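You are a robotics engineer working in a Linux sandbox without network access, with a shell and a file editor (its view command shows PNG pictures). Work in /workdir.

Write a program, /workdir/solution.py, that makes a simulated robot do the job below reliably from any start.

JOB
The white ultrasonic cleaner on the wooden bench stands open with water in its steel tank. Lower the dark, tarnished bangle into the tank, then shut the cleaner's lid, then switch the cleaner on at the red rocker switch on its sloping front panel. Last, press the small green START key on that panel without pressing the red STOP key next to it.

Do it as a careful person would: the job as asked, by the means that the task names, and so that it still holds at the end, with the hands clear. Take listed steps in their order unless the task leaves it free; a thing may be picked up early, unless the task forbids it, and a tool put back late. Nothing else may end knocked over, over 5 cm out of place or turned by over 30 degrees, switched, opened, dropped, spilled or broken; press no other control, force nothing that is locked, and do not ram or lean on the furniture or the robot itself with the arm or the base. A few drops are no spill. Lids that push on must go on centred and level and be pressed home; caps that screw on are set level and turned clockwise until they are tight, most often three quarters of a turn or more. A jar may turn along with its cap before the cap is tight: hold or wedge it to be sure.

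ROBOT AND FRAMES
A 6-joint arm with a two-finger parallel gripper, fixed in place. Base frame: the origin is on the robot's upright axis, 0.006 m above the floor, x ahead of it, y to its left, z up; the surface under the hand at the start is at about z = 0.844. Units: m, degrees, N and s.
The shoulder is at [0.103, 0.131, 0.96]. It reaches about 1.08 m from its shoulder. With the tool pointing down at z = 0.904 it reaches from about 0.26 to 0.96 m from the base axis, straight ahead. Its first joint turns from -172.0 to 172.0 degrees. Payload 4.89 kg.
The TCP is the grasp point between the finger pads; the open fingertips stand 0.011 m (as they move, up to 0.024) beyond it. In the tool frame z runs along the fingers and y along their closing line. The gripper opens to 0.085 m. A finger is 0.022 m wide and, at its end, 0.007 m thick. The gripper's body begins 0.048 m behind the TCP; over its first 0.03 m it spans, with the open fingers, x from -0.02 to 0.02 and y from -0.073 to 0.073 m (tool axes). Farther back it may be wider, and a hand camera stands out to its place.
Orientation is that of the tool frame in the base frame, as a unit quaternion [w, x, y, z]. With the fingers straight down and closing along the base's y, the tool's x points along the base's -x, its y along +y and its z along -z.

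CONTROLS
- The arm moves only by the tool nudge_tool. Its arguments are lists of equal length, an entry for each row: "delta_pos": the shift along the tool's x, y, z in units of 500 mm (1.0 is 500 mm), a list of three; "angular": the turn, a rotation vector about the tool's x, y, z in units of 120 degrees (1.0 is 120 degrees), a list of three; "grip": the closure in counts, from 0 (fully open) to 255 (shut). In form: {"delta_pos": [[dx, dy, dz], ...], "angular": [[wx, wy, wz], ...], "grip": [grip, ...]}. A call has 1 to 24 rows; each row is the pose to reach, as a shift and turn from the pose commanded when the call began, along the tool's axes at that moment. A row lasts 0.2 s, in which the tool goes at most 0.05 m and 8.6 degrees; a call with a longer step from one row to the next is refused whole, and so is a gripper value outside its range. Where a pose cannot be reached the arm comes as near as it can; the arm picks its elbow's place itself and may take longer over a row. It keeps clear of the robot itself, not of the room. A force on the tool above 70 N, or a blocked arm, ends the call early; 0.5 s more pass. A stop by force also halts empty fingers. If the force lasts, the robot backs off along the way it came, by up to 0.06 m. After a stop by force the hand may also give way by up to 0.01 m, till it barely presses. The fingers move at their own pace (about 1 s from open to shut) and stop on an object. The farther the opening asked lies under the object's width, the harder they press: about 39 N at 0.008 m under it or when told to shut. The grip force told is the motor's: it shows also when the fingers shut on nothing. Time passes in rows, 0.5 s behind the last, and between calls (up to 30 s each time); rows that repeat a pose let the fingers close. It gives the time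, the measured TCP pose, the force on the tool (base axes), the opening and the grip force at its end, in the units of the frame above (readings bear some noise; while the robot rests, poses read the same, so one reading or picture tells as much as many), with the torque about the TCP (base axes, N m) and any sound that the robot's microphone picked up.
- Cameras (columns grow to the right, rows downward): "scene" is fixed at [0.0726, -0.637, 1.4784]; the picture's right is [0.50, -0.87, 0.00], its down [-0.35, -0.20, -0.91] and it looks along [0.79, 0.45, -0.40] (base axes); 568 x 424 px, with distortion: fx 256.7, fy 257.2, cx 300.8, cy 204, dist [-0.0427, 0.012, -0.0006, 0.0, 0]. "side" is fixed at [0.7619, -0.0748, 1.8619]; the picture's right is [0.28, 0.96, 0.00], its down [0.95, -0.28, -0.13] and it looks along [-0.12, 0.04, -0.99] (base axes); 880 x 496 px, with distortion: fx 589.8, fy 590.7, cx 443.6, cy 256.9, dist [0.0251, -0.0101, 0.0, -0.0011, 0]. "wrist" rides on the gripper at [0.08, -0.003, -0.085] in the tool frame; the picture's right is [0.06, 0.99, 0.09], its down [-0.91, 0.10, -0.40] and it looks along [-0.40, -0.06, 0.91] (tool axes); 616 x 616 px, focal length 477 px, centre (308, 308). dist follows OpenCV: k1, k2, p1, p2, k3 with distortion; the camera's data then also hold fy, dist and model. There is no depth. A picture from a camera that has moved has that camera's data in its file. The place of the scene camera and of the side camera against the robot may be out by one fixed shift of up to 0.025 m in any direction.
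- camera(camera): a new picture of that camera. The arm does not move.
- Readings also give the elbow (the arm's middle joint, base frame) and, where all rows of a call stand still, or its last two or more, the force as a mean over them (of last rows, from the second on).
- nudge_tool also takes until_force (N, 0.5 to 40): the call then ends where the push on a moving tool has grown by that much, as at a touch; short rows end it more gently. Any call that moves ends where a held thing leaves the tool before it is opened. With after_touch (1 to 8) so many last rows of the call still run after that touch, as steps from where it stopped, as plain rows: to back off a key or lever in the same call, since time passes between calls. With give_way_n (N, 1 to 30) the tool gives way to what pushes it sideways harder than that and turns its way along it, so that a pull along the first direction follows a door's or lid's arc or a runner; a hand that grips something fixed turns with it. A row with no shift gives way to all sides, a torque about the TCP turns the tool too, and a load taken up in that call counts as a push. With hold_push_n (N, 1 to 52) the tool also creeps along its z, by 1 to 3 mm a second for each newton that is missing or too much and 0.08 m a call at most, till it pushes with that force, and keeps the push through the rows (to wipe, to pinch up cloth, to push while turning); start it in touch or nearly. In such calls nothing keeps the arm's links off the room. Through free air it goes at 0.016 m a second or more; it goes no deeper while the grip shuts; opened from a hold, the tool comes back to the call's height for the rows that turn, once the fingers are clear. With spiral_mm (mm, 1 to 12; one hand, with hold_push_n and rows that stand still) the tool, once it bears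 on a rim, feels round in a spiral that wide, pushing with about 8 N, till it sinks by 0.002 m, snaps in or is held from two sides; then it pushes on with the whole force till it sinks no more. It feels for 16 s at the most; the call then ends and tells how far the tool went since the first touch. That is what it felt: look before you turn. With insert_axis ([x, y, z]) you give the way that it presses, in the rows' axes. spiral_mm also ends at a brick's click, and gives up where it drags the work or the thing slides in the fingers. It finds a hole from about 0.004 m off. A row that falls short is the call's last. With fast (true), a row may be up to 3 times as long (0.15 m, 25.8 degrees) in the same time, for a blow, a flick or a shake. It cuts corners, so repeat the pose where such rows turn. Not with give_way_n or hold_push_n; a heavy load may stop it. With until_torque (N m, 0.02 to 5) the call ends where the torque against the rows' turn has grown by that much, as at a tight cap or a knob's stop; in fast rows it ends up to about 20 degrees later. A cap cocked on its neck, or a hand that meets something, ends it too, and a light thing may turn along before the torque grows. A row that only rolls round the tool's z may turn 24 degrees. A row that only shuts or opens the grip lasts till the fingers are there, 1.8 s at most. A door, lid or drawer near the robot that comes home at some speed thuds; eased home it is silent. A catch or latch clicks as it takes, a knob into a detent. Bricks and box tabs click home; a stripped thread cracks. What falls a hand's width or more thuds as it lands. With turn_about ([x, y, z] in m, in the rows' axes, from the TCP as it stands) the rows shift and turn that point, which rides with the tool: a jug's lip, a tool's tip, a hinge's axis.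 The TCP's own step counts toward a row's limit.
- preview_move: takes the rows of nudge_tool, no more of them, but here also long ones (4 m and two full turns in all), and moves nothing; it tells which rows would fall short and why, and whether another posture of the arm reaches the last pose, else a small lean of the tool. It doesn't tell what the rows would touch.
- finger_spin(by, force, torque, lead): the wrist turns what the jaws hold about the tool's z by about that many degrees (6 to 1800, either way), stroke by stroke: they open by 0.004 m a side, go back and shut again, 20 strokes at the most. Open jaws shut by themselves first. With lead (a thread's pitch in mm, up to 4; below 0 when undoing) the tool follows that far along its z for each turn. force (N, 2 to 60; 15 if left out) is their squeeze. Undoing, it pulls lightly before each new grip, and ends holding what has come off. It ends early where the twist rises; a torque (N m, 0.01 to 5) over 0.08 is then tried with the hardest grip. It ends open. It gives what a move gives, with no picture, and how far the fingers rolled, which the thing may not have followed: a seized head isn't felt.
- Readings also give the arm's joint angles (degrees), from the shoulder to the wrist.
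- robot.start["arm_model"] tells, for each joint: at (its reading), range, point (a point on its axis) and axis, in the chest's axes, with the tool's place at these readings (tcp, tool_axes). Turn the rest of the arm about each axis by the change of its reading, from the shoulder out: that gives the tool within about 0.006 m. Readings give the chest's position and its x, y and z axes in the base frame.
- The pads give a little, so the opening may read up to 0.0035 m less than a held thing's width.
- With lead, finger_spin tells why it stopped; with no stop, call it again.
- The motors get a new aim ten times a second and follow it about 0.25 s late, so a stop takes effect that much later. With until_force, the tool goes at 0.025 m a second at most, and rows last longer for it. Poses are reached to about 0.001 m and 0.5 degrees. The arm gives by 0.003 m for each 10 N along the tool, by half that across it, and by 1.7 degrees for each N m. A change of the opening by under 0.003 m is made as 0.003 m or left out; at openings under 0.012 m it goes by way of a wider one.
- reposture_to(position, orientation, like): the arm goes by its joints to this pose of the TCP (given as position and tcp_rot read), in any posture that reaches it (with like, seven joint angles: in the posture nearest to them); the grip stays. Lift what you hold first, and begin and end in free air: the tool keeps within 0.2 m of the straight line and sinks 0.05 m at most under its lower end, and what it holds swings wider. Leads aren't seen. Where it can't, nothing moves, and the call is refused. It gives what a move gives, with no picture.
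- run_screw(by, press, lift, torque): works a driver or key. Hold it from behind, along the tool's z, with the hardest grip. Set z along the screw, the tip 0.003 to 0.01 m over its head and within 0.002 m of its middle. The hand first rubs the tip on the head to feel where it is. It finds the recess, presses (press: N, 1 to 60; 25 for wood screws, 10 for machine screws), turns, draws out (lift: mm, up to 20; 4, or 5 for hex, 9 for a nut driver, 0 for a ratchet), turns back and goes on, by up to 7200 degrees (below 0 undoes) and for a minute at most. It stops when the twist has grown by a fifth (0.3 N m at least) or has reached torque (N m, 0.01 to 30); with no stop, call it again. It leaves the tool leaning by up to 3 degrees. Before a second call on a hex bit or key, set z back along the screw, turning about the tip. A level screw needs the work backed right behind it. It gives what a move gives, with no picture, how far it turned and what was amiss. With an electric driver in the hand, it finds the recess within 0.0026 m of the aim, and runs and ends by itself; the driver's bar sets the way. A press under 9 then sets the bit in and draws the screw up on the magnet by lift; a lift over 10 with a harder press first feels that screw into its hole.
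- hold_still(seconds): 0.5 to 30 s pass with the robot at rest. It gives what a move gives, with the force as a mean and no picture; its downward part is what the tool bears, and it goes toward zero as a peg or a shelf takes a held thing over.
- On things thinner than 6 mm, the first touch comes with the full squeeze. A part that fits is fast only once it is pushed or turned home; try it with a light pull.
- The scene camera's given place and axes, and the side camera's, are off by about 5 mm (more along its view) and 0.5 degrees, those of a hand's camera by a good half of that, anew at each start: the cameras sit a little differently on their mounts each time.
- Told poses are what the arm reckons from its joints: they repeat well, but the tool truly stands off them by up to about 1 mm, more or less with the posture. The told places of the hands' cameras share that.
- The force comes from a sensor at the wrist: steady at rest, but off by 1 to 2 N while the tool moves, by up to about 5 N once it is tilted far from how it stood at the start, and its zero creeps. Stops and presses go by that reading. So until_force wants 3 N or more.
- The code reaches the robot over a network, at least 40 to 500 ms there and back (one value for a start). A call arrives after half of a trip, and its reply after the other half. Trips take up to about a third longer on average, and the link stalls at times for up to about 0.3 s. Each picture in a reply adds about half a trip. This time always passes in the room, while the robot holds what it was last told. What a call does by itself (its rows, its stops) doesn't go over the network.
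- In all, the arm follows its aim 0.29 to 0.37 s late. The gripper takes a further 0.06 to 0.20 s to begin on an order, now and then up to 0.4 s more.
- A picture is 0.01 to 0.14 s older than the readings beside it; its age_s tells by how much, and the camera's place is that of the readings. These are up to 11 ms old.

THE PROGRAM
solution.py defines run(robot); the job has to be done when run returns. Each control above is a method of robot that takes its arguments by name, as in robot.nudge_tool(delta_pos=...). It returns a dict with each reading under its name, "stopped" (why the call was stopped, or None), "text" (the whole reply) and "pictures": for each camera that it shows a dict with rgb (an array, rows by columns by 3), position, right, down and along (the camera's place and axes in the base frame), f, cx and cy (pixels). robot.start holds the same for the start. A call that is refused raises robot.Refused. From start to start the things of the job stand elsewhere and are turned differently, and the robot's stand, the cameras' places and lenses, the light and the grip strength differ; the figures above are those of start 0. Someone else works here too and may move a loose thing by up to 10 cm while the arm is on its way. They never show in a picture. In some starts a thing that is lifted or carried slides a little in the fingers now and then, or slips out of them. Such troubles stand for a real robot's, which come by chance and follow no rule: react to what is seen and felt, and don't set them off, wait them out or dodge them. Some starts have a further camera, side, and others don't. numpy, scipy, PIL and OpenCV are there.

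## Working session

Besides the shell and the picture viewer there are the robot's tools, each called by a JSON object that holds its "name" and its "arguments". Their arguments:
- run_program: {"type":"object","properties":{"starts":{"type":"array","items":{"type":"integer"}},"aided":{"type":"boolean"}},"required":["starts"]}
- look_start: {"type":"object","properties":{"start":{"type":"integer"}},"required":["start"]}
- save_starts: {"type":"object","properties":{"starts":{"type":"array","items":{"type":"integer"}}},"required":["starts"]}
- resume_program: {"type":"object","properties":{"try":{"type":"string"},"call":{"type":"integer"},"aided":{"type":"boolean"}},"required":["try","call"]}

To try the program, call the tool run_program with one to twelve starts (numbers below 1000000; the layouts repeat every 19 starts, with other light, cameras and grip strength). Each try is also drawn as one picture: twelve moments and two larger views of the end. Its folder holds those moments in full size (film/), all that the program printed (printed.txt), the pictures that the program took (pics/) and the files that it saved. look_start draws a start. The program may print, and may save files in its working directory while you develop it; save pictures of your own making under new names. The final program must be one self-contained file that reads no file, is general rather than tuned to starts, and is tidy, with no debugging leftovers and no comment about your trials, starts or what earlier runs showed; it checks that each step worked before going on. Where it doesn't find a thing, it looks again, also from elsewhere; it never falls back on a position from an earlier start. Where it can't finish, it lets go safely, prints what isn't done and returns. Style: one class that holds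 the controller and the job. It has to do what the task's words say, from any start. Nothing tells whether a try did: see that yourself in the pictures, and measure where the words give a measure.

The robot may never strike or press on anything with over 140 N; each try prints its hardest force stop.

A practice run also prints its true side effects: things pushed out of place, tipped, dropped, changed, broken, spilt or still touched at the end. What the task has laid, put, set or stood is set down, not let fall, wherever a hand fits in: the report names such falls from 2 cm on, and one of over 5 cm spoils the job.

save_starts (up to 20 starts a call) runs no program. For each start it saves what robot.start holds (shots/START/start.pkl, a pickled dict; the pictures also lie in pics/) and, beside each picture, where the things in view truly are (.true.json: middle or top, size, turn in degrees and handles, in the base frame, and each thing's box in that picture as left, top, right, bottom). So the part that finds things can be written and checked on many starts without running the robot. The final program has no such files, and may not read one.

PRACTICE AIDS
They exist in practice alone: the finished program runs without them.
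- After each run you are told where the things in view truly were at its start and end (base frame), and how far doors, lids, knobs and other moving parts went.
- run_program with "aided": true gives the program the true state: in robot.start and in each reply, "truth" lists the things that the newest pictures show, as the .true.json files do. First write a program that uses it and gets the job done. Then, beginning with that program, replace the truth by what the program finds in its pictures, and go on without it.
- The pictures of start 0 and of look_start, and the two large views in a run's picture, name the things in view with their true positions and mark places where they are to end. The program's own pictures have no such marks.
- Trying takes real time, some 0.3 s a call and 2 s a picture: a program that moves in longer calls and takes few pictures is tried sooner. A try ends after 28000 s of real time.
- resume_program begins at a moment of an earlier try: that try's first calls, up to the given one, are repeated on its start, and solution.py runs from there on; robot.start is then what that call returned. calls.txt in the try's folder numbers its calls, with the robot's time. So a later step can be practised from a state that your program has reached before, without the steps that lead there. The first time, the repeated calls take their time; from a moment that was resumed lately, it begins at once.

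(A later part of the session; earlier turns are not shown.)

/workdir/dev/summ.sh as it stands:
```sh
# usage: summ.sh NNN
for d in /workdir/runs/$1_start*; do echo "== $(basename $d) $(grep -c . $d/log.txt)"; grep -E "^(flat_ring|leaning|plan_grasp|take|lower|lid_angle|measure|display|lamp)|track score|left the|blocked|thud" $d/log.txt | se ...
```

{"name": "run_program", "arguments": {"starts": [5,6,11,9,10,13,14,16], "aided": true}}

```text
start 5: the program ran to its end; ended at 184 s after 95 calls; force stops 0; side effects: none; picture: runs/007_start5/film.png
truly, at the start (base frame, m): bangle middle [0.797, -0.279, 0.856], turned 77.0 degrees; cleaner tank top [0.664, -0.067, 0.881], turned 39.0 degrees; ultrasonic cleaner lid middle [0.611, -0.002, 1.042], turned to 89.2 degrees (shut 0.0, open 100.0); ultrasonic cleaner power switch middle [0.671, -0.221, 0.891], turned to -7.0 degrees (shut -7.0, open 7.0); ultrasonic cleaner start key middle [0.714, -0.204, 0.882], slid to -0.0 (shut 0.0, open 0.003); ultrasonic cleaner stop key middle [0.748, -0.176, 0.882], slid to -0.0 (shut 0.0, open 0.003); foil press lever middle [0.352, -0.428, 1.129], turned to -0.0 degrees (shut 0.0, open 70.0); foil press power switch middle [0.481, -0.27, 0.911], turned to -7.0 degrees (shut -7.0, open 7.0); foil press ram middle [0.392, -0.414, 0.974], slid to -0.0 (shut 0.0, open 0.042); foil press bed middle [0.392, -0.414, 0.882], slid to -0.0 (shut 0.0, open 0.007)
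truly, at the end (base frame, m): 
truly, parts that move: ultrasonic cleaner lid turns from 0 (shut) to 100 (open) degrees: 89.2 at the start, 89.2 to 89.2 on the way, 89.2 at the end; ultrasonic cleaner power switch turns from -7 (shut) to 7 (open) degrees: -7 at the start, -7 to -7 on the way, -7 at the end; ultrasonic cleaner start key slides from 0 (shut) to 3 (open) mm: -0 at the start, -0 to -0 on the way, -0 at the end; ultrasonic cleaner stop key slides from 0 (shut) to 3 (open) mm: -0 at the start, -0 to -0 on the way, -0 at the end; foil press lever turns from 0 (shut) to 70 (open) degrees: -0 at the start, -0 to -0 on the way, -0 at the end; foil press power switch turns from -7 (shut) to 7 (open) degrees: -7 at the start, -7 to -7 on the way, -7 at the end; foil press ram slides from 0 (shut) to 42 (open) mm: -0 at the start, -0 to -0 on the way, -0 at the end; foil press bed slides from 0 (shut) to 7 (open) mm: -0 at the start, -0 to -0 on the way, -0 at the end
solution.py:922: RuntimeWarning: invalid value encountered in arccos
  R = v['pose'][1]; return 'grasp(h=%.0f tilt=%.0f off=%s cost=%.2f)' % (np.degrees(np.arctan2(R[1, 0], R[0, 0])), np.degrees(np.arccos(-R[2, 2])), v['offset'], v['cost'])
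Done: the bangle is in the tank, the lid is shut and the cleaner is running.

start 6: the program ran to its end; ended at 138 s after 66 calls; force stops 0; side effects: none; picture: runs/007_start6/film.png
truly, at the start (base frame, m): bangle middle [0.735, -0.308, 0.855], turned -154.0 degrees; cleaner tank top [0.633, -0.075, 0.88], turned 40.0 degrees; ultrasonic cleaner lid middle [0.57, 0.001, 1.04], turned to 100.0 degrees (shut 0.0, open 100.0); ultrasonic cleaner power switch middle [0.642, -0.229, 0.89], turned to -7.0 degrees (shut -7.0, open 7.0); ultrasonic cleaner start key middle [0.685, -0.211, 0.881], slid to -0.0 (shut 0.0, open 0.003); ultrasonic cleaner stop key middle [0.719, -0.183, 0.881], slid to -0.0 (shut 0.0, open 0.003); foil press lever middle [0.326, -0.44, 1.128], turned to -0.0 degrees (shut 0.0, open 70.0); foil press ram middle [0.366, -0.425, 0.973], slid to -0.0 (shut 0.0, open 0.042); foil press power switch middle [0.453, -0.28, 0.91], turned to -7.0 degrees (shut -7.0, open 7.0); foil press bed middle [0.366, -0.425, 0.881], slid to -0.0 (shut 0.0, open 0.007)
truly, at the end (base frame, m): bangle middle [0.632, -0.072, 0.889], turned -145.0 degrees; cleaner tank top [0.633, -0.075, 0.88], turned 40.0 degrees; ultrasonic cleaner lid middle [0.632, -0.073, 0.96], turned to -0.0 degrees (shut 0.0, open 100.0); ultrasonic cleaner power switch middle [0.642, -0.228, 0.89], turned to 7.0 degrees (shut -7.0, open 7.0); ultrasonic cleaner start key middle [0.685, -0.211, 0.881], slid to -0.0 (shut 0.0, open 0.003); ultrasonic cleaner stop key middle [0.719, -0.183, 0.881], slid to -0.0 (shut 0.0, open 0.003); ultrasonic cleaner timer dial middle [0.777, -0.121, 0.899], turned to 0.0 degrees (shut 0.0, open 60.0); pricing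 gun print key middle [0.613, -0.397, 0.893], slid to -0.0 (shut 0.0, open 0.003); water jug middle [0.943, -0.321, 0.921], turned -29.0 degrees; pricing gun middle [0.59, -0.398, 0.868], turned 93.0 degrees; foil press power switch middle [0.453, -0.28, 0.91], turned to -7.0 degrees (shut -7.0, open 7.0); brooch box middle [0.971, -0.16, 0.866], turned 55.0 degrees; jewellery tray middle [0.795, -0.47, 0.854], turned 18.0 degrees; foil press ram middle [0.366, -0.425, 0.973], slid to -0.0 (shut 0.0, open 0.042); brooch box middle [1.072, -0.263, 0.866], turned 40.0 degrees; foil press bed middle [0.366, -0.425, 0.881], slid to -0.0 (shut 0.0, open 0.007)
truly, parts that move: ultrasonic cleaner lid turns from 0 (shut) to 100 (open) degrees: 100 at the start, -0 to 100 on the way, -0 at the end; ultrasonic cleaner power switch turns from -7 (shut) to 7 (open) degrees: -7 at the start, -7 to 7 on the way, 7 at the end; ultrasonic cleaner start key slides from 0 (shut) to 3 (open) mm: -0 at the start, -0 to 2 on the way, -0 at the end; ultrasonic cleaner stop key slides from 0 (shut) to 3 (open) mm: -0 at the start, -0 to -0 on the way, -0 at the end; foil press lever turns from 0 (shut) to 70 (open) degrees: -0 at the start, -0 to -0 on the way, -0 at the end; foil press ram slides from 0 (shut) to 42 (open) mm: -0 at the start, -0 to -0 on the way, -0 at the end; foil press power switch turns from -7 (shut) to 7 (open) degrees: -7 at the start, -7 to -7 on the way, -7 at the end; foil press bed slides from 0 (shut) to 7 (open) mm: -0 at the start, -0 to -0 on the way, -0 at the end
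Done: the bangle is in the tank, the lid is shut and the cleaner is running.

start 11: the program ran to its end; ended at 139 s after 74 calls; force stops 0; side effects: none; picture: runs/007_start11/film.png
truly, at the start (base frame, m): bangle middle [0.749, -0.301, 0.866], turned 55.0 degrees; cleaner tank top [0.643, -0.088, 0.891], turned 39.0 degrees; ultrasonic cleaner lid middle [0.589, -0.021, 1.053], turned to 91.2 degrees (shut 0.0, open 100.0); ultrasonic cleaner power switch middle [0.649, -0.242, 0.901], turned to -7.0 degrees (shut -7.0, open 7.0); ultrasonic cleaner start key middle [0.692, -0.225, 0.892], slid to -0.0 (shut 0.0, open 0.003); ultrasonic cleaner stop key middle [0.726, -0.197, 0.892], slid to -0.0 (shut 0.0, open 0.003); foil press lever middle [0.329, -0.447, 1.14], turned to -0.0 degrees (shut 0.0, open 70.0); foil press ram middle [0.369, -0.433, 0.985], slid to -0.0 (shut 0.0, open 0.042); snap press lever middle [0.072, -0.654, 1.131], turned to -0.0 degrees (shut 0.0, open 70.0); foil press bed middle [0.369, -0.433, 0.892], slid to -0.0 (shut 0.0, open 0.007); snap press ram middle [0.112, -0.64, 0.983], slid to -0.0 (shut 0.0, open 0.042); foil press power switch middle [0.459, -0.29, 0.922], turned to -7.0 degrees (shut -7.0, open 7.0)
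truly, at the end (base frame, m): bangle middle [0.642, -0.086, 0.9], turned 74.0 degrees; cleaner tank top [0.643, -0.088, 0.891], turned 39.0 degrees; ultrasonic cleaner lid middle [0.641, -0.086, 0.972], turned to -0.0 degrees (shut 0.0, open 100.0); ultrasonic cleaner power switch middle [0.648, -0.241, 0.902], turned to 7.0 degrees (shut -7.0, open 7.0); ultrasonic cleaner start key middle [0.692, -0.225, 0.892], slid to -0.0 (shut 0.0, open 0.003); ultrasonic cleaner stop key middle [0.726, -0.197, 0.892], slid to -0.0 (shut 0.0, open 0.003); ultrasonic cleaner timer dial middle [0.785, -0.137, 0.911], turned to 0.0 degrees (shut 0.0, open 60.0); pricing gun print key middle [0.645, -0.401, 0.905], slid to -0.0 (shut 0.0, open 0.003); pricing gun middle [0.622, -0.403, 0.88], turned 96.0 degrees; water jug middle [0.931, -0.352, 0.932], turned -59.0 degrees; foil press power switch middle [0.459, -0.29, 0.922], turned to -7.0 degrees (shut -7.0, open 7.0); brooch box middle [0.991, -0.201, 0.877], turned 74.0 degrees; jewellery tray middle [0.849, -0.494, 0.865], turned -3.0 degrees; foil press ram middle [0.369, -0.433, 0.985], slid to -0.0 (shut 0.0, open 0.042); wallet middle [0.675, -0.609, 0.863], turned -13.0 degrees; foil press bed middle [0.369, -0.433, 0.892], slid to -0.0 (shut 0.0, open 0.007)
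truly, parts that move: ultrasonic cleaner lid turns from 0 (shut) to 100 (open) degrees: 91.2 at the start, -0 to 91.2 on the way, -0 at the end; ultrasonic cleaner power switch turns from -7 (shut) to 7 (open) degrees: -7 at the start, -7 to 7 on the way, 7 at the end; ultrasonic cleaner start key slides from 0 (shut) to 3 (open) mm: -0 at the start, -0 to 3 on the way, -0 at the end; ultrasonic cleaner stop key slides from 0 (shut) to 3 (open) mm: -0 at the start, -0 to -0 on the way, -0 at the end; foil press lever turns from 0 (shut) to 70 (open) degrees: -0 at the start, -0 to -0 on the way, -0 at the end; foil press ram slides from 0 (shut) to 42 (open) mm: -0 at the start, -0 to -0 on the way, -0 at the end; snap press lever turns from 0 (shut) to 70 (open) degrees: -0 at the start, -0 to -0 on the way, -0 at the end; foil press bed slides from 0 (shut) to 7 (open) mm: -0 at the start, -0 to -0 on the way, -0 at the end
Done: the bangle is in the tank, the lid is shut and the cleaner is running.

start 9: the program ran to its end; ended at 172 s after 79 calls; force stops 0; side effects: none; picture: runs/007_start9/film.png
truly, at the start (base frame, m): bangle middle [0.811, -0.176, 0.864], turned 13.0 degrees; cleaner tank top [0.684, 0.01, 0.889], turned 51.0 degrees; ultrasonic cleaner lid middle [0.608, 0.072, 1.049], turned to 100.0 degrees (shut 0.0, open 100.0); ultrasonic cleaner power switch middle [0.721, -0.14, 0.899], turned to -7.0 degrees (shut -7.0, open 7.0); ultrasonic cleaner start key middle [0.76, -0.115, 0.89], slid to -0.0 (shut 0.0, open 0.003); ultrasonic cleaner stop key middle [0.788, -0.081, 0.89], slid to -0.0 (shut 0.0, open 0.003)
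truly, at the end (base frame, m): bangle middle [0.682, 0.013, 0.898], turned 154.0 degrees; cleaner tank top [0.684, 0.01, 0.889], turned 51.0 degrees; ultrasonic cleaner lid middle [0.683, 0.011, 0.97], turned to -0.0 degrees (shut 0.0, open 100.0); ultrasonic cleaner power switch middle [0.721, -0.139, 0.899], turned to 7.0 degrees (shut -7.0, open 7.0); ultrasonic cleaner start key middle [0.76, -0.115, 0.89], slid to -0.0 (shut 0.0, open 0.003); ultrasonic cleaner stop key middle [0.788, -0.081, 0.89], slid to -0.0 (shut 0.0, open 0.003); ultrasonic cleaner timer dial middle [0.834, -0.009, 0.908], turned to 0.0 degrees (shut 0.0, open 60.0); pricing gun print key middle [0.798, -0.287, 0.902], slid to -0.0 (shut 0.0, open 0.003); pricing gun middle [0.777, -0.297, 0.877], turned 116.0 degrees; foil press power switch middle [0.545, -0.225, 0.919], turned to -7.0 degrees (shut -7.0, open 7.0); water jug middle [1.061, -0.162, 0.93], turned 11.0 degrees; brooch box middle [1.054, -0.051, 0.875], turned 73.0 degrees; jewellery tray middle [0.962, -0.323, 0.863], turned 61.0 degrees; foil press ram middle [0.486, -0.384, 0.982], slid to -0.0 (shut 0.0, open 0.042); wallet middle [0.766, -0.479, 0.861], turned 64.0 degrees; foil press bed middle [0.486, -0.384, 0.89], slid to -0.0 (shut 0.0, open 0.007)
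truly, parts that move: ultrasonic cleaner lid turns from 0 (shut) to 100 (open) degrees: 100 at the start, -0 to 100 on the way, -0 at the end; ultrasonic cleaner power switch turns from -7 (shut) to 7 (open) degrees: -7 at the start, -7 to 7 on the way, 7 at the end; ultrasonic cleaner start key slides from 0 (shut) to 3 (open) mm: -0 at the start, -0 to 2.2 on the way, -0 at the end; ultrasonic cleaner stop key slides from 0 (shut) to 3 (open) mm: -0 at the start, -0 to -0 on the way, -0 at the end; ultrasonic cleaner timer dial turns from 0 (shut) to 60 (open) degrees: 0 at the start, 0 to 0 on the way, 0 at the end; foil press lever turns from 0 (shut) to 70 (open) degrees: -0 at the start, -0 to -0 on the way, -0 at the end; foil press power switch turns from -7 (shut) to 7 (open) degrees: -7 at the start, -7 to -7 on the way, -7 at the end; pricing gun print key slides from 0 (shut) to 3 (open) mm: -0 at the start, -0 to -0 on the way, -0 at the end
Done: the bangle is in the tank, the lid is shut and the cleaner is running.

start 10: the program ran to its end; ended at 118 s after 66 calls; force stops 0; side effects: none; picture: runs/007_start10/film.png
truly, at the start (base frame, m): bangle middle [0.779, -0.146, 0.849], turned -73.0 degrees; cleaner tank top [0.653, 0.034, 0.874], turned 50.0 degrees; ultrasonic cleaner lid middle [0.587, 0.089, 1.036], turned to 91.2 degrees (shut 0.0, open 100.0); ultrasonic cleaner power switch middle [0.689, -0.116, 0.884], turned to -7.0 degrees (shut -7.0, open 7.0); ultrasonic cleaner start key middle [0.728, -0.091, 0.875], slid to -0.0 (shut 0.0, open 0.003); ultrasonic cleaner stop key middle [0.756, -0.058, 0.875], slid to -0.0 (shut 0.0, open 0.003); foil press lever middle [0.415, -0.38, 1.123], turned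 to -0.0 degrees (shut 0.0, open 70.0); foil press ram middle [0.452, -0.358, 0.968], slid to -0.0 (shut 0.0, open 0.042); foil press bed middle [0.452, -0.358, 0.875], slid to -0.0 (shut 0.0, open 0.007); foil press power switch middle [0.512, -0.2, 0.905], turned to -7.0 degrees (shut -7.0, open 7.0); snap press lever middle [0.204, -0.633, 1.114], turned to -0.0 degrees (shut 0.0, open 70.0)
truly, at the end (base frame, m): bangle middle [0.647, 0.038, 0.883], turned -62.0 degrees; cleaner tank top [0.653, 0.034, 0.874], turned 50.0 degrees; ultrasonic cleaner lid middle [0.652, 0.035, 0.955], turned to -0.0 degrees (shut 0.0, open 100.0); ultrasonic cleaner power switch middle [0.689, -0.116, 0.885], turned to 7.0 degrees (shut -7.0, open 7.0); ultrasonic cleaner start key middle [0.728, -0.091, 0.875], slid to -0.0 (shut 0.0, open 0.003); ultrasonic cleaner stop key middle [0.756, -0.058, 0.875], slid to -0.0 (shut 0.0, open 0.003); ultrasonic cleaner timer dial middle [0.802, 0.013, 0.894], turned to 0.0 degrees (shut 0.0, open 60.0); pricing gun print key middle [0.724, -0.302, 0.888], slid to -0.0 (shut 0.0, open 0.003); water jug middle [1.01, -0.128, 0.915], turned -3.0 degrees; pricing gun middle [0.702, -0.307, 0.863], turned 102.0 degrees; foil press power switch middle [0.512, -0.2, 0.905], turned to -7.0 degrees (shut -7.0, open 7.0); jewellery tray middle [0.868, -0.306, 0.848], turned 65.0 degrees; brooch box middle [1.022, -0.008, 0.86], turned 44.0 degrees; foil press ram middle [0.452, -0.358, 0.968], slid to -0.0 (shut 0.0, open 0.042); wallet middle [0.751, -0.456, 0.846], turned -11.0 degrees; foil press bed middle [0.452, -0.358, 0.875], slid to -0.0 (shut 0.0, open 0.007)
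truly, parts that move: ultrasonic cleaner lid turns from 0 (shut) to 100 (open) degrees: 91.2 at the start, -0 to 91.2 on the way, -0 at the end; ultrasonic cleaner power switch turns from -7 (shut) to 7 (open) degrees: -7 at the start, -7 to 7 on the way, 7 at the end; ultrasonic cleaner start key slides from 0 (shut) to 3 (open) mm: -0 at the start, -0 to 2.6 on the way, -0 at the end; ultrasonic cleaner stop key slides from 0 (shut) to 3 (open) mm: -0 at the start, -0 to -0 on the way, -0 at the end; foil press lever turns from 0 (shut) to 70 (open) degrees: -0 at the start, -0 to -0 on the way, -0 at the end; foil press ram slides from 0 (shut) to 42 (open) mm: -0 at the start, -0 to -0 on the way, -0 at the end; foil press bed slides from 0 (shut) to 7 (open) mm: -0 at the start, -0 to -0 on the way, -0 at the end; foil press power switch turns from -7 (shut) to 7 (open) degrees: -7 at the start, -7 to -7 on the way, -7 at the end
Done: the bangle is in the tank, the lid is shut and the cleaner is running.

start 13: the program ran to its end; ended at 142 s after 66 calls; force stops 0; side effects: none; picture: runs/007_start13/film.png
truly, at the start (base frame, m): bangle middle [0.737, -0.285, 0.855], turned -131.0 degrees; cleaner tank top [0.658, -0.073, 0.88], turned 40.0 degrees; ultrasonic cleaner lid middle [0.602, -0.008, 1.041], turned to 90.6 degrees (shut 0.0, open 100.0); ultrasonic cleaner power switch middle [0.668, -0.226, 0.89], turned to -7.0 degrees (shut -7.0, open 7.0); ultrasonic cleaner start key middle [0.71, -0.209, 0.881], slid to -0.0 (shut 0.0, open 0.003); ultrasonic cleaner stop key middle [0.744, -0.18, 0.881], slid to -0.0 (shut 0.0, open 0.003); foil press lever middle [0.353, -0.44, 1.128], turned to -0.0 degrees (shut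 0.0, open 70.0); foil press ram middle [0.393, -0.425, 0.973], slid to -0.0 (shut 0.0, open 0.042); foil press power switch middle [0.479, -0.28, 0.91], turned to -7.0 degrees (shut -7.0, open 7.0); foil press bed middle [0.393, -0.425, 0.881], slid to -0.0 (shut 0.0, open 0.007)
truly, at the end (base frame, m): bangle middle [0.654, -0.068, 0.889], turned -121.0 degrees; cleaner tank top [0.658, -0.073, 0.88], turned 40.0 degrees; ultrasonic cleaner lid middle [0.656, -0.071, 0.961], turned to -0.0 degrees (shut 0.0, open 100.0); ultrasonic cleaner power switch middle [0.667, -0.226, 0.89], turned to 7.0 degrees (shut -7.0, open 7.0); ultrasonic cleaner start key middle [0.71, -0.209, 0.881], slid to -0.0 (shut 0.0, open 0.003); ultrasonic cleaner stop key middle [0.744, -0.18, 0.881], slid to -0.0 (shut 0.0, open 0.003); ultrasonic cleaner timer dial middle [0.801, -0.118, 0.899], turned to 0.0 degrees (shut 0.0, open 60.0); pricing gun print key middle [0.703, -0.419, 0.893], slid to -0.0 (shut 0.0, open 0.003); foil press power switch middle [0.479, -0.28, 0.91], turned to -7.0 degrees (shut -7.0, open 7.0); pricing gun middle [0.684, -0.432, 0.868], turned 126.0 degrees; water jug middle [0.992, -0.353, 0.921], turned -18.0 degrees; brooch box middle [1.0, -0.191, 0.866], turned 62.0 degrees; jewellery tray middle [0.817, -0.452, 0.854], turned 56.0 degrees; foil press ram middle [0.393, -0.425, 0.973], slid to -0.0 (shut 0.0, open 0.042); brooch box middle [1.108, -0.264, 0.866], turned 47.0 degrees; foil press bed middle [0.393, -0.425, 0.881], slid to -0.0 (shut 0.0, open 0.007)
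truly, parts that move: ultrasonic cleaner lid turns from 0 (shut) to 100 (open) degrees: 90.6 at the start, -0 to 90.6 on the way, -0 at the end; ultrasonic cleaner power switch turns from -7 (shut) to 7 (open) degrees: -7 at the start, -7 to 7 on the way, 7 at the end; ultrasonic cleaner start key slides from 0 (shut) to 3 (open) mm: -0 at the start, -0 to 2.3 on the way, -0 at the end; ultrasonic cleaner stop key slides from 0 (shut) to 3 (open) mm: -0 at the start, -0 to -0 on the way, -0 at the end; foil press lever turns from 0 (shut) to 70 (open) degrees: -0 at the start, -0 to -0 on the way, -0 at the end; foil press ram slides from 0 (shut) to 42 (open) mm: -0 at the start, -0 to -0 on the way, -0 at the end; foil press power switch turns from -7 (shut) to 7 (open) degrees: -7 at the start, -7 to -7 on the way, -7 at the end; foil press bed slides from 0 (shut) to 7 (open) mm: -0 at the start, -0 to -0 on the way, -0 at the end
Done: the bangle is in the tank, the lid is shut and the cleaner is running.

start 14: the program ran to its end; ended at 156 s after 69 calls; force stops 0; side effects: none; picture: runs/007_start14/film.png
truly, at the start (base frame, m): bangle middle [0.863, -0.116, 0.866], turned -132.0 degrees; cleaner tank top [0.699, 0.066, 0.891], turned 50.0 degrees; ultrasonic cleaner lid middle [0.627, 0.125, 1.052], turned to 96.3 degrees (shut 0.0, open 100.0); ultrasonic cleaner power switch middle [0.736, -0.084, 0.901], turned to -7.0 degrees (shut -7.0, open 7.0); ultrasonic cleaner start key middle [0.775, -0.059, 0.892], slid to -0.0 (shut 0.0, open 0.003); ultrasonic cleaner stop key middle [0.803, -0.025, 0.892], slid to -0.0 (shut 0.0, open 0.003); foil press lever middle [0.462, -0.349, 1.139], turned to -0.0 degrees (shut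 0.0, open 70.0); foil press power switch middle [0.559, -0.169, 0.921], turned to -7.0 degrees (shut -7.0, open 7.0); foil press ram middle [0.499, -0.327, 0.984], slid to -0.0 (shut 0.0, open 0.042)
truly, at the end (base frame, m): bangle middle [0.697, 0.067, 0.9], turned 176.0 degrees; cleaner tank top [0.699, 0.066, 0.891], turned 50.0 degrees; ultrasonic cleaner lid middle [0.698, 0.067, 0.972], turned to -0.0 degrees (shut 0.0, open 100.0); ultrasonic cleaner power switch middle [0.735, -0.084, 0.901], turned to 7.0 degrees (shut -7.0, open 7.0); ultrasonic cleaner start key middle [0.775, -0.059, 0.892], slid to -0.0 (shut 0.0, open 0.003); ultrasonic cleaner stop key middle [0.803, -0.025, 0.892], slid to -0.0 (shut 0.0, open 0.003); ultrasonic cleaner timer dial middle [0.849, 0.046, 0.91], turned to 0.0 degrees (shut 0.0, open 60.0); pricing gun print key middle [0.775, -0.184, 0.904], slid to -0.0 (shut 0.0, open 0.003); pricing gun middle [0.763, -0.204, 0.879], turned 148.0 degrees; foil press power switch middle [0.559, -0.169, 0.921], turned to -7.0 degrees (shut -7.0, open 7.0); jewellery tray middle [0.942, -0.245, 0.865], turned 58.0 degrees; brooch box middle [1.051, 0.03, 0.877], turned 11.0 degrees; water jug middle [1.125, -0.133, 0.932], turned 0.0 degrees; foil press ram middle [0.499, -0.327, 0.984], slid to -0.0 (shut 0.0, open 0.042); brooch box middle [1.165, -0.041, 0.877], turned 50.0 degrees; wallet middle [0.864, -0.414, 0.863], turned -10.0 degrees
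truly, parts that move: ultrasonic cleaner lid turns from 0 (shut) to 100 (open) degrees: 96.3 at the start, -0 to 96.3 on the way, -0 at the end; ultrasonic cleaner power switch turns from -7 (shut) to 7 (open) degrees: -7 at the start, -7 to 7 on the way, 7 at the end; ultrasonic cleaner start key slides from 0 (shut) to 3 (open) mm: -0 at the start, -0 to 2.2 on the way, -0 at the end; ultrasonic cleaner stop key slides from 0 (shut) to 3 (open) mm: -0 at the start, -0 to -0 on the way, -0 at the end; foil press lever turns from 0 (shut) to 70 (open) degrees: -0 at the start, -0 to -0 on the way, -0 at the end; foil press power switch turns from -7 (shut) to 7 (open) degrees: -7 at the start, -7 to -7 on the way, -7 at the end; foil press ram slides from 0 (shut) to 42 (open) mm: -0 at the start, -0 to -0 on the way, -0 at the end; pricing gun print key slides from 0 (shut) to 3 (open) mm: -0 at the start, -0 to -0 on the way, -0 at the end
Done: the bangle is in the tank, the lid is shut and the cleaner is running.

start 16: the program ran to its end; ended at 125 s after 72 calls; force stops 0; side effects: none; picture: runs/007_start16/film.png
truly, at the start (base frame, m): bangle middle [0.837, -0.218, 0.867], turned -162.0 degrees; cleaner tank top [0.731, -0.018, 0.892], turned 44.0 degrees; ultrasonic cleaner lid middle [0.673, 0.043, 1.054], turned to 89.5 degrees (shut 0.0, open 100.0); ultrasonic cleaner power switch middle [0.75, -0.17, 0.902], turned to -7.0 degrees (shut -7.0, open 7.0); ultrasonic cleaner start key middle [0.792, -0.15, 0.893], slid to -0.0 (shut 0.0, open 0.003); ultrasonic cleaner stop key middle [0.824, -0.12, 0.893], slid to -0.0 (shut 0.0, open 0.003); foil press lever middle [0.449, -0.402, 1.14], turned to -0.0 degrees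 (shut 0.0, open 70.0); snap press lever middle [0.211, -0.63, 1.132], turned to -0.0 degrees (shut 0.0, open 70.0); foil press ram middle [0.487, -0.384, 0.985], slid to -0.0 (shut 0.0, open 0.042); snap press ram middle [0.249, -0.613, 0.983], slid to -0.0 (shut 0.0, open 0.042)
truly, at the end (base frame, m): bangle middle [0.727, -0.013, 0.901], turned -148.0 degrees; cleaner tank top [0.731, -0.018, 0.892], turned 44.0 degrees; ultrasonic cleaner lid middle [0.73, -0.016, 0.973], turned to -0.0 degrees (shut 0.0, open 100.0); ultrasonic cleaner power switch middle [0.75, -0.17, 0.902], turned to 7.0 degrees (shut -7.0, open 7.0); ultrasonic cleaner start key middle [0.792, -0.15, 0.893], slid to -0.0 (shut 0.0, open 0.003); ultrasonic cleaner stop key middle [0.824, -0.12, 0.893], slid to -0.0 (shut 0.0, open 0.003); ultrasonic cleaner timer dial middle [0.877, -0.054, 0.911], turned to 0.0 degrees (shut 0.0, open 60.0); pricing gun print key middle [0.763, -0.371, 0.905], slid to -0.0 (shut 0.0, open 0.003); foil press power switch middle [0.565, -0.234, 0.922], turned to -7.0 degrees (shut -7.0, open 7.0); pricing gun middle [0.742, -0.38, 0.88], turned 113.0 degrees; water jug middle [1.097, -0.265, 0.933], turned -52.0 degrees; brooch box middle [1.083, -0.108, 0.878], turned 74.0 degrees; jewellery tray middle [0.934, -0.425, 0.866], turned 92.0 degrees; foil press ram middle [0.487, -0.384, 0.985], slid to -0.0 (shut 0.0, open 0.042); wallet middle [0.797, -0.525, 0.864], turned 82.0 degrees; brooch box middle [1.196, -0.201, 0.878], turned 40.0 degrees
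truly, parts that move: ultrasonic cleaner lid turns from 0 (shut) to 100 (open) degrees: 89.5 at the start, -0 to 89.5 on the way, -0 at the end; ultrasonic cleaner power switch turns from -7 (shut) to 7 (open) degrees: -7 at the start, -7 to 7 on the way, 7 at the end; ultrasonic cleaner start key slides from 0 (shut) to 3 (open) mm: -0 at the start, -0 to 2.9 on the way, -0 at the end; ultrasonic cleaner stop key slides from 0 (shut) to 3 (open) mm: -0 at the start, -0 to -0 on the way, -0 at the end; foil press lever turns from 0 (shut) to 70 (open) degrees: -0 at the start, -0 to -0 on the way, -0 at the end; snap press lever turns from 0 (shut) to 70 (open) degrees: -0 at the start, -0 to -0 on the way, -0 at the end; foil press ram slides from 0 (shut) to 42 (open) mm: -0 at the start, -0 to -0 on the way, -0 at the end; snap press ram slides from 0 (shut) to 42 (open) mm: -0 at the start, -0 to -0 on the way, -0 at the end
Done: the bangle is in the tank, the lid is shut and the cleaner is running.
```

```bash
cd /workdir; sh dev/summ.sh 007
```

```text
== 007_start10 67
meas True;lid_angle 92.000;flat_ring (0.964,([ 0.2122 -0.0575 -0.0255]));(h=-10 tilt=0 cost=0.16); tr 0.90 d=[-0.9 -0.1 0. ]; tr 0.72 d=[ 3.2 -0.6 0. ]; tr 0.73 d=[ 0. -0.2 0. ];take True;low True;flat_ring (0.987,([-0.0076 -0.0002 0.009 ]));lid_angle 1.750;disp False;disp True;lamp_is_lit True;
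== 007_start11 77
meas True;lid_angle 92.000;flat_ring (0.943,([ 0.2336 -0.0512 -0.0255]));(h=-10 tilt=0 cost=0.16); tr 0.10 d=[4.1 1.2 0. ];take False;flat_ring (0.943,([ 0.2098 -0.1102 -0.0255]));(h=-20 tilt=0 cost=0.16); tr 0.94 d=[-1. 0.2 0. ]; tr 0.77 d=[-0.1 -0.1 0. ]; tr 0.78 d=[-1.4 0.2 0. ];take True;low True;flat_ring (0.988,([-0.0019 0.0013 0.009 ]));lid_angle 1.250;disp False;disp True;lamp_is_lit True;
== 007_start13 67
meas True;lid_angle 91.500;flat_ring (0.938,([ 0.2138 -0.0771 -0.0255]));(h=-10 tilt=0 cost=0.16); tr 0.86 d=[-0.8 0. 0. ]; tr 0.70 d=[ 3. -0.5 0. ]; tr 0.73 d=[ 0.4 -0.5 0. ];take True;low True;flat_ring (0.986,([-0.0056 -0.0001 0.009 ]));lid_angle 1.000;disp False;disp True;lamp_is_lit True;
== 007_start14 70
meas True;lid_angle 97.250;flat_ring (0.903,([ 0.2423 -0.0365 -0.0255]));(h=50 tilt=0 cost=0.16); tr 0.71 d=[-0.1 2.1 0. ]; tr 0.63 d=[-0.5 -0.1 0. ]; tr 0.64 d=[3. 1.8 0. ];take True;low True;flat_ring (0.991,([-0.0029 -0.0019 0.009 ]));lid_angle -0.250;disp False;disp True;lamp_is_lit True;
== 007_start16 73
meas True;lid_angle 90.500;flat_ring (0.942,([ 0.2185 -0.0626 -0.0255]));(h=-10 tilt=0 cost=0.16); tr 0.93 d=[-1.3 0.5 0. ]; tr 0.75 d=[ 2.8 -0.1 0. ]; tr 0.77 d=[-0.3 -0. 0. ];take True;low True;flat_ring (0.989,([-0.0058 -0.0006 0.009 ]));lid_angle 2.000;disp False;disp False;disp True;lamp_is_lit True;
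== 007_start5 101
meas True;lid_angle 90.000;flat_ring (0.887,([ 0.2477 -0.0308 -0.0255]));(h=-30 tilt=0 cost=0.16); tr 0.94 d=[-0.1 0.3 0. ]; tr 0.77 d=[ 0.2 -0. 0. ]; tr 0.77 d=[-1.3 0.2 0. ];take True; . t=47.9 n=13 [ 0.1473 -0.0189 0.1349] w=0.0563 gf=0 q6=-139 el=64 ['heard: thud', 'stopped in row 8: the held thing left the tool'];low False;flat_ring (0.757,([ 0.2823 -0.0198 -0.0255]));flat_ring (0.802,([ 0.2821 -0.0192 -0.0255]));leaning_ring (0.789,([ 0.282 -0.0201 -0.0272],[-0.0364 -0.0673 0.9971]));flat_ring (0.873,([ 0.2827 -0.0195 -0.0255]));(h=-160 tilt=nan cost=0.16); tr 0.80 d=[-0. 0.4 0. ]; tr 0.86 d=[-0.2 -0. 0. ]; tr 0.76 d=[-0.5 0. 0. ];take True;low True;flat_ring (0.976,([-0.0043 -0.0007 0.009 ]));lid_angle 1.750;disp False;disp True;lamp_is_lit True;
== 007_start6 67
meas True;lid_angle 100.750;flat_ring (0.917,([ 0.2444 -0.0717 -0.0255]));(h=-10 tilt=0 cost=0.16); tr 0.97 d=[-0.9 0.3 0. ]; tr 0.81 d=[-0.1 -0.1 0. ]; tr 0.76 d=[ 0.1 -0.1 0. ];take True;low True;flat_ring (0.989,([-0.0034 0.0004 0.009 ]));lid_angle 0.500;disp False;disp True;lamp_is_lit True;
== 007_start9 81
meas True;lid_angle 101.000;flat_ring (0.951,([ 0.2169 -0.0634 -0.0255]));(h=-10 tilt=0 cost=0.16); tr 0.18 d=[-23.9 8.2 0. ];take False;flat_ring (0.863,([ 0.2934 -0.0023 -0.0255]));flat_ring (0.884,([ 0.2938 -0.0021 -0.0255]));(h=-150 tilt=10 off=[0. 0. 0.0107] cost=0.33); tr 0.91 d=[ 0.2 -0.2 0. ]; tr 0.92 d=[-0.1 0.1 0. ]; tr 0.75 d=[-0. -0.9 0. ];take True;low True;flat_ring (0.985,([-0.0039 0.0008 0.009 ]));lid_angle 0.000;disp False;disp True;lamp_is_lit True;
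```

View /workdir/runs/007_start5/film.png

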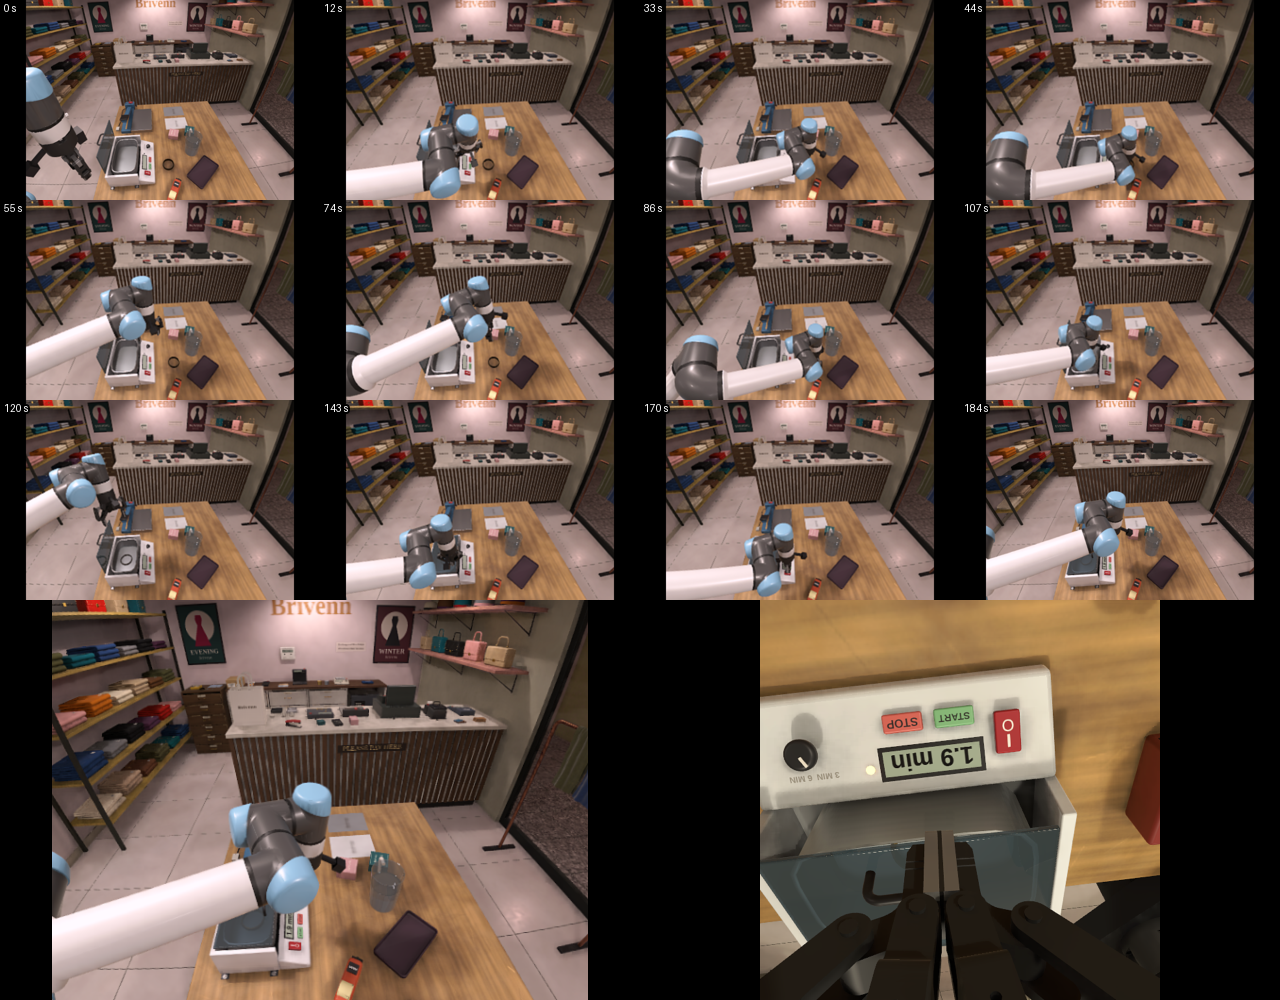

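```bash
cd /workdir; ls -la runs/007_start5 runs/007_start5/film runs/007_start6/film; tail -5 runs/007_start5/calls.txt; cat runs/007_start5/printed.txt; sed -n 22,200p runs/007_start5/log.txt | cut -c1-170
```

```text
runs/007_start5:
total 15424
drwxr-xr-x  4 agent agent     4096 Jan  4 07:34 .
drwxr-xr-x 25 agent agent     4096 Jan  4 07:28 ..
-rw-r--r--  1 agent agent     1906 Jan  1  1970 calls.txt
-rw-r--r--  1 agent agent 14398741 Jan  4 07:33 data.pkl
drwxr-xr-x  2 agent agent     4096 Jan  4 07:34 film
-rw-r--r--  1 agent agent  1307336 Jan  1  1970 film.png
-rw-r--r--  1 agent agent     8191 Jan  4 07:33 log.txt
drwxr-xr-x  2 agent agent     4096 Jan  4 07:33 pics
-rw-r--r--  1 agent agent      318 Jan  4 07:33 printed.txt
-rw-r--r--  1 agent agent    46181 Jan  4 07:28 solution.py

runs/007_start5/film:
total 3388
drwxr-xr-x 2 agent agent   4096 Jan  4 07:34 .
drwxr-xr-x 4 agent agent   4096 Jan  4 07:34 ..
-rw-r--r-- 1 agent agent 300354 Jan  1  1970 00_0s.png
-rw-r--r-- 1 agent agent 281970 Jan  1  1970 01_12s.png
-rw-r--r-- 1 agent agent 284556 Jan  1  1970 02_33s.png
-rw-r--r-- 1 agent agent 284278 Jan  1  1970 03_44s.png
-rw-r--r-- 1 agent agent 283047 Jan  1  1970 04_55s.png
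-rw-r--r-- 1 agent agent 285727 Jan  1  1970 05_74s.png
-rw-r--r-- 1 agent agent 285511 Jan  1  1970 06_86s.png
-rw-r--r-- 1 agent agent 282652 Jan  1  1970 07_107s.png
-rw-r--r-- 1 agent agent 282787 Jan  1  1970 08_120s.png
-rw-r--r-- 1 agent agent 282877 Jan  1  1970 09_143s.png
-rw-r--r-- 1 agent agent 279650 Jan  1  1970 10_170s.png
-rw-r--r-- 1 agent agent 295460 Jan  1  1970 11_184s.png

runs/007_start6/film:
total 3132
drwxr-xr-x 2 agent agent   4096 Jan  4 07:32 .
drwxr-xr-x 4 agent agent   4096 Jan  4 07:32 ..
-rw-r--r-- 1 agent agent 273986 Jan  1  1970 00_0s.png
-rw-r--r-- 1 agent agent 263280 Jan  1  1970 01_13s.png
-rw-r--r-- 1 agent agent 262802 Jan  1  1970 02_28s.png
-rw-r--r-- 1 agent agent 263876 Jan  1  1970 03_34s.png
-rw-r--r-- 1 agent agent 261521 Jan  1  1970 04_45s.png
-rw-r--r-- 1 agent agent 262834 Jan  1  1970 05_62s.png
-rw-r--r-- 1 agent agent 262560 Jan  1  1970 06_74s.png
-rw-r--r-- 1 agent agent 263593 Jan  1  1970 07_95s.png
-rw-r--r-- 1 agent agent 255640 Jan  1  1970 08_107s.png
-rw-r--r-- 1 agent agent 262960 Jan  1  1970 09_113s.png
-rw-r--r-- 1 agent agent 261473 Jan  1  1970 10_128s.png
-rw-r--r-- 1 agent agent 277187 Jan  1  1970 11_138s.png
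91 177.1 s nudge_tool
92 180.7 s nudge_tool
93 181.9 s nudge_tool
94 183.8 s nudge_tool
95 184.1 s camera
solution.py:922: RuntimeWarning: invalid value encountered in arccos
  R = v['pose'][1]; return 'grasp(h=%.0f tilt=%.0f off=%s cost=%.2f)' % (np.degrees(np.arctan2(R[1, 0], R[0, 0])), np.degrees(np.arccos(-R[2, 2])), v['offset'], v['cost'])
Done: the bangle is in the tank, the lid is shut and the cleaner is running.
  . t=38.1 n=6 4 [ 0.2471 -0.0305 -0.0168] w=0.0851 gf=0 q6=-130 el=64 
   track score 0.77 d=[-1.3  0.2  0. ]
track(,([ 0.2478 -0.0306 -0.0255],[0. 0. 1.])) -> ([ 0.2465 -0.0304 -0.0255],[0. 0. 1.])  [0.0s pic11]
  . t=40.8 n=11 4 [ 0.2473 -0.03   -0.024 ] w=0.0851 gf=0 q6=-130 el=65 ['stopped in row 7: TOUCH']
  . t=42.1 n=2 10 [ 0.2472 -0.0304 -0.0171] w=0.0851 gf=0 q6=-130 el=64 
  . t=43.9 n=1  [ 0.2472 -0.0304 -0.0167] w=0.0700 gf=32 q6=-130 el=64 
take(,([ 0.2477 -0.0308 -0.0255],[0. 0. 1.]),grasp(h=-30 tilt=0 off=[0.     0.     0.0089] cost=0.16)) -> True  [0.1s pic11]
  . t=45.4 n=3  [ 0.2469 -0.03    0.0325] w=0.0700 gf=32 q6=-130 el=61 
  . t=47.9 n=13  [ 0.1473 -0.0189  0.1349] w=0.0563 gf=0 q6=-139 el=64 ['heard: thud', 'stopped in row 8: the held thing left the tool']
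lower_into_tank(,grasp(h=-30 tilt=0 off=[0.     0.     0.0089] cost=0.16)) -> False  [0.0s pic11]
  . t=49.4 n=1  [ 0.1472 -0.0189  0.135 ] w=0.0851 gf=0 q6=-139 el=64 
  . t=50.6 n=1  [ 0.1472 -0.0187  0.1594] w=0.0851 gf=0 q6=-139 el=61 
  . t=51.7 n=1  [ 0.1472 -0.0187  0.1597] w=0.0851 gf=0 q6=-139 el=61 
release(,grasp(h=-30 tilt=0 off=[0.     0.     0.0089] cost=0.16)) -> [ 0.1462 -0.0189  0.1261]  [0.0s pic11]
  . t=54.3 n=8  [ 0.149  -0.0274  0.2438] w=0.0851 gf=0 q6=-85 el=56 
  . t=57.5 n=9  [ 0.1234 -0.0146  0.2432] w=0.0851 gf=0 q6=-143 el=70 
flat_ring((view,view),[ 0.1462 -0.0189 -0.0173],0.200) -> (0.757,([ 0.2823 -0.0198 -0.0255],[0. 0. 1.]))  [0.1s pic13]
  . t=60.0 n=5  [ 0.2195 -0.0611  0.2304] w=0.0851 gf=0 q6=-135 el=37 
  . t=63.3 n=9  [0.0896 0.1008 0.2068] w=0.0851 gf=0 q6=-59 el=34 
flat_ring((view,view),[ 0.1462 -0.0189 -0.0173],0.200) -> (0.802,([ 0.2821 -0.0192 -0.0255],[0. 0. 1.]))  [0.1s pic15]
leaning_ring((view,view,view,view),[ 0.1462 -0.0189 -0.0173],0.130) -> (0.789,([ 0.282  -0.0201 -0.0272],[-0.0364 -0.0673  0.9971]))  [2.1s pic15]
  . t=68.4 n=6  [ 0.2623 -0.0406  0.2423] w=0.0851 gf=0 q6=-90 el=39 
  . t=71.7 n=9  [ 0.2587 -0.0148  0.2428] w=0.0851 gf=0 q6=-148 el=42 
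flat_ring((view,view),[ 0.2821 -0.0192 -0.0173],0.200) -> (0.873,([ 0.2827 -0.0195 -0.0255],[0. 0. 1.]))  [0.1s pic17]
plan_grasp(,([ 0.2827 -0.0195 -0.0255],[0. 0. 1.]),(view,view)) -> grasp(h=-160 tilt=nan off=[0.     0.     0.0089] cost=0.16)  [0.6s pic17]
  . t=74.0 n=1  [ 0.2586 -0.0148  0.243 ] w=0.0851 gf=0 q6=-148 el=42 
  . t=79.7 n=24  [ 0.2825 -0.019   0.0645] w=0.0851 gf=0 q6=0 el=48 
  . t=80.9 n=1  [ 0.283  -0.0201  0.0332] w=0.0851 gf=0 q6=0 el=51 
   track score 0.80 d=[-0.   0.4  0. ]
track(,([ 0.2827 -0.0195 -0.0255],[0. 0. 1.])) -> ([ 0.2827 -0.0191 -0.0255],[0. 0. 1.])  [0.0s pic18]
  . t=83.7 n=7 4 [ 0.2828 -0.0185  0.008 ] w=0.0851 gf=0 q6=0 el=53 
   track score 0.86 d=[-0.2 -0.   0. ]
track(,([ 0.2827 -0.0191 -0.0255],[0. 0. 1.])) -> ([ 0.2825 -0.0191 -0.0255],[0. 0. 1.])  [0.0s pic19]
  . t=86.5 n=7 4 [ 0.283  -0.0193 -0.0169] w=0.0851 gf=0 q6=-0 el=55 
   track score 0.76 d=[-0.5  0.   0. ]
track(,([ 0.2825 -0.0191 -0.0255],[0. 0. 1.])) -> ([ 0.282  -0.0191 -0.0255],[0. 0. 1.])  [0.0s pic20]
  . t=89.3 n=11 4 [ 0.2824 -0.0195 -0.0242] w=0.0851 gf=0 q6=0 el=55 ['stopped in row 7: TOUCH']
  . t=90.7 n=2 10 [ 0.2825 -0.0195 -0.0174] w=0.0851 gf=0 q6=-0 el=55 
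  . t=92.4 n=1  [ 0.2826 -0.0194 -0.017 ] w=0.0700 gf=32 q6=0 el=54 
take(,([ 0.2827 -0.0195 -0.0255],[0. 0. 1.]),grasp(h=-160 tilt=nan off=[0.     0.     0.0089] cost=0.16)) -> True  [0.1s pic20]
  . t=94.0 n=3  [ 0.2826 -0.0194  0.0323] w=0.0700 gf=32 q6=0 el=50 
  . t=99.7 n=24  [ 0.2259 -0.0153  0.1354] w=0.0700 gf=32 q6=-138 el=50 
  . t=102.2 n=8  [0.0001 0.0003 0.1362] w=0.0693 gf=32 q6=-153 el=77 
  . t=106.6 n=3 8 [0.0003 0.0003 0.0488] w=0.0693 gf=31 q6=-153 el=86 
  . t=111.4 n=22 9 [0.0006 0.0004 0.0184] w=0.0693 gf=32 q6=-153 el=88 ['stopped in row 20: TOUCH']
lower_into_tank(,grasp(h=-160 tilt=nan off=[0.     0.     0.0089] cost=0.16)) -> True  [0.0s pic20]
  . t=113.0 n=1  [0.0006 0.0004 0.0184] w=0.0851 gf=0 q6=-153 el=88 
  . t=114.8 n=4  [0.0152 0.0001 0.0659] w=0.0851 gf=0 q6=-153 el=83 
  . t=116.3 n=3  [ 0.0148 -0.0003  0.1599] w=0.0851 gf=0 q6=-153 el=73 
  . t=117.5 n=1  [ 0.0148 -0.0001  0.1601] w=0.0851 gf=0 q6=-153 el=73 
release(,grasp(h=-160 tilt=nan off=[0.     0.     0.0089] cost=0.16)) -> [-0.002   0.0004  0.01  ]  [0.0s pic20]
  . t=120.0 n=8  [-0.0059  0.0126  0.3295] w=0.0851 gf=0 q6=-92 el=62 
  . t=122.8 n=7  [ 0.0575 -0.0044  0.3261] w=0.0851 gf=0 q6=-146 el=55 
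flat_ring((view,view),[0.005  0.0004 0.    ],0.200) -> (0.976,([-0.0043 -0.0007  0.009 ],[0. 0. 1.]))  [0.1s pic22]
  . t=125.8 n=1  [ 0.0573 -0.0043  0.3261] w=0.0000 gf=23 q6=-146 el=55 
  . t=129.3 n=13  [-0.1382 -0.0812  0.2682] w=0.0000 gf=23 q6=-58 el=96 
  . t=131.5 n=1 5 [-0.1392 -0.0798  0.239 ] w=0.0000 gf=24 q6=-58 el=101 
  . t=143.0 n=22 30 [ 0.0523 -0.0807  0.1137] w=0.0000 gf=23 q6=-68 el=95 
  . t=146.7 n=18 7 [ 0.0516 -0.0807  0.1061] w=0.0000 gf=22 q6=-68 el=96 ['stopped in row 14: TOUCH']
  . t=148.6 n=5  [ 0.052  -0.0805  0.2996] w=0.0000 gf=24 q6=-68 el=71 
  . t=151.9 n=12  [-0.0401 -0.0005  0.3822] w=0.0000 gf=24 q6=-140 el=62 
  . t=155.7 n=12  [-0.0395 -0.0379  0.3794] w=0.0000 gf=23 q6=-62 el=67 
lid_angle((view,view)) -> 1.750  [0.0s pic24]
  . t=159.6 n=12  [ 0.1511 -0.0326  0.1873] w=0.0000 gf=23 q6=-154 el=57 
display_shows_text(view) -> False  [0.0s pic25]
  . t=161.1 n=1  [ 0.1511 -0.0327  0.1872] w=0.0000 gf=24 q6=-154 el=57 
  . t=163.1 n=5  [ 0.1332 -0.0921  0.0674] w=0.0000 gf=23 q6=-161 el=87 
  . t=164.8 n=1 12 [ 0.1258 -0.0919  0.0492] w=0.0000 gf=23 q6=-162 el=90 
  . t=168.5 n=18 12 [ 0.1219 -0.0919  0.0419] w=0.0000 gf=22 q6=-161 el=91 ['heard: click', 'stopped in row 14: TOUCH']
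  . t=169.7 n=1  [ 0.1341 -0.0919  0.0676] w=0.0000 gf=24 q6=-161 el=87 
  . t=171.7 n=5  [ 0.1518 -0.0333  0.1882] w=0.0000 gf=23 q6=-154 el=57 
display_shows_text(view) -> True  [0.0s pic26]
  . t=173.3 n=1  [ 0.1521 -0.0335  0.1881] w=0.0000 gf=23 q6=-154 el=58 
  . t=175.3 n=5  [ 0.1603 -0.048   0.051 ] w=0.0000 gf=23 q6=-158 el=79 
  . t=177.1 n=1 12 [ 0.151  -0.0481  0.0316] w=0.0000 gf=24 q6=-158 el=83 
  . t=180.7 n=17 12 [ 0.1478 -0.0482  0.0252] w=0.0000 gf=22 q6=-158 el=84 ['heard: click', 'stopped in row 14: TOUCH']
  . t=181.9 n=1  [ 0.1602 -0.0474  0.0489] w=0.0000 gf=23 q6=-159 el=80 
  . t=183.8 n=5  [ 0.1522 -0.0335  0.1896] w=0.0000 gf=24 q6=-154 el=57 
lamp_is_lit(view) -> True  [0.0s pic27]
fit [  0.6633  -0.0673   0.8813 -50.8194   0.0033   0.0008  -0.0035   0.2763   0.0391   0.1597]
```

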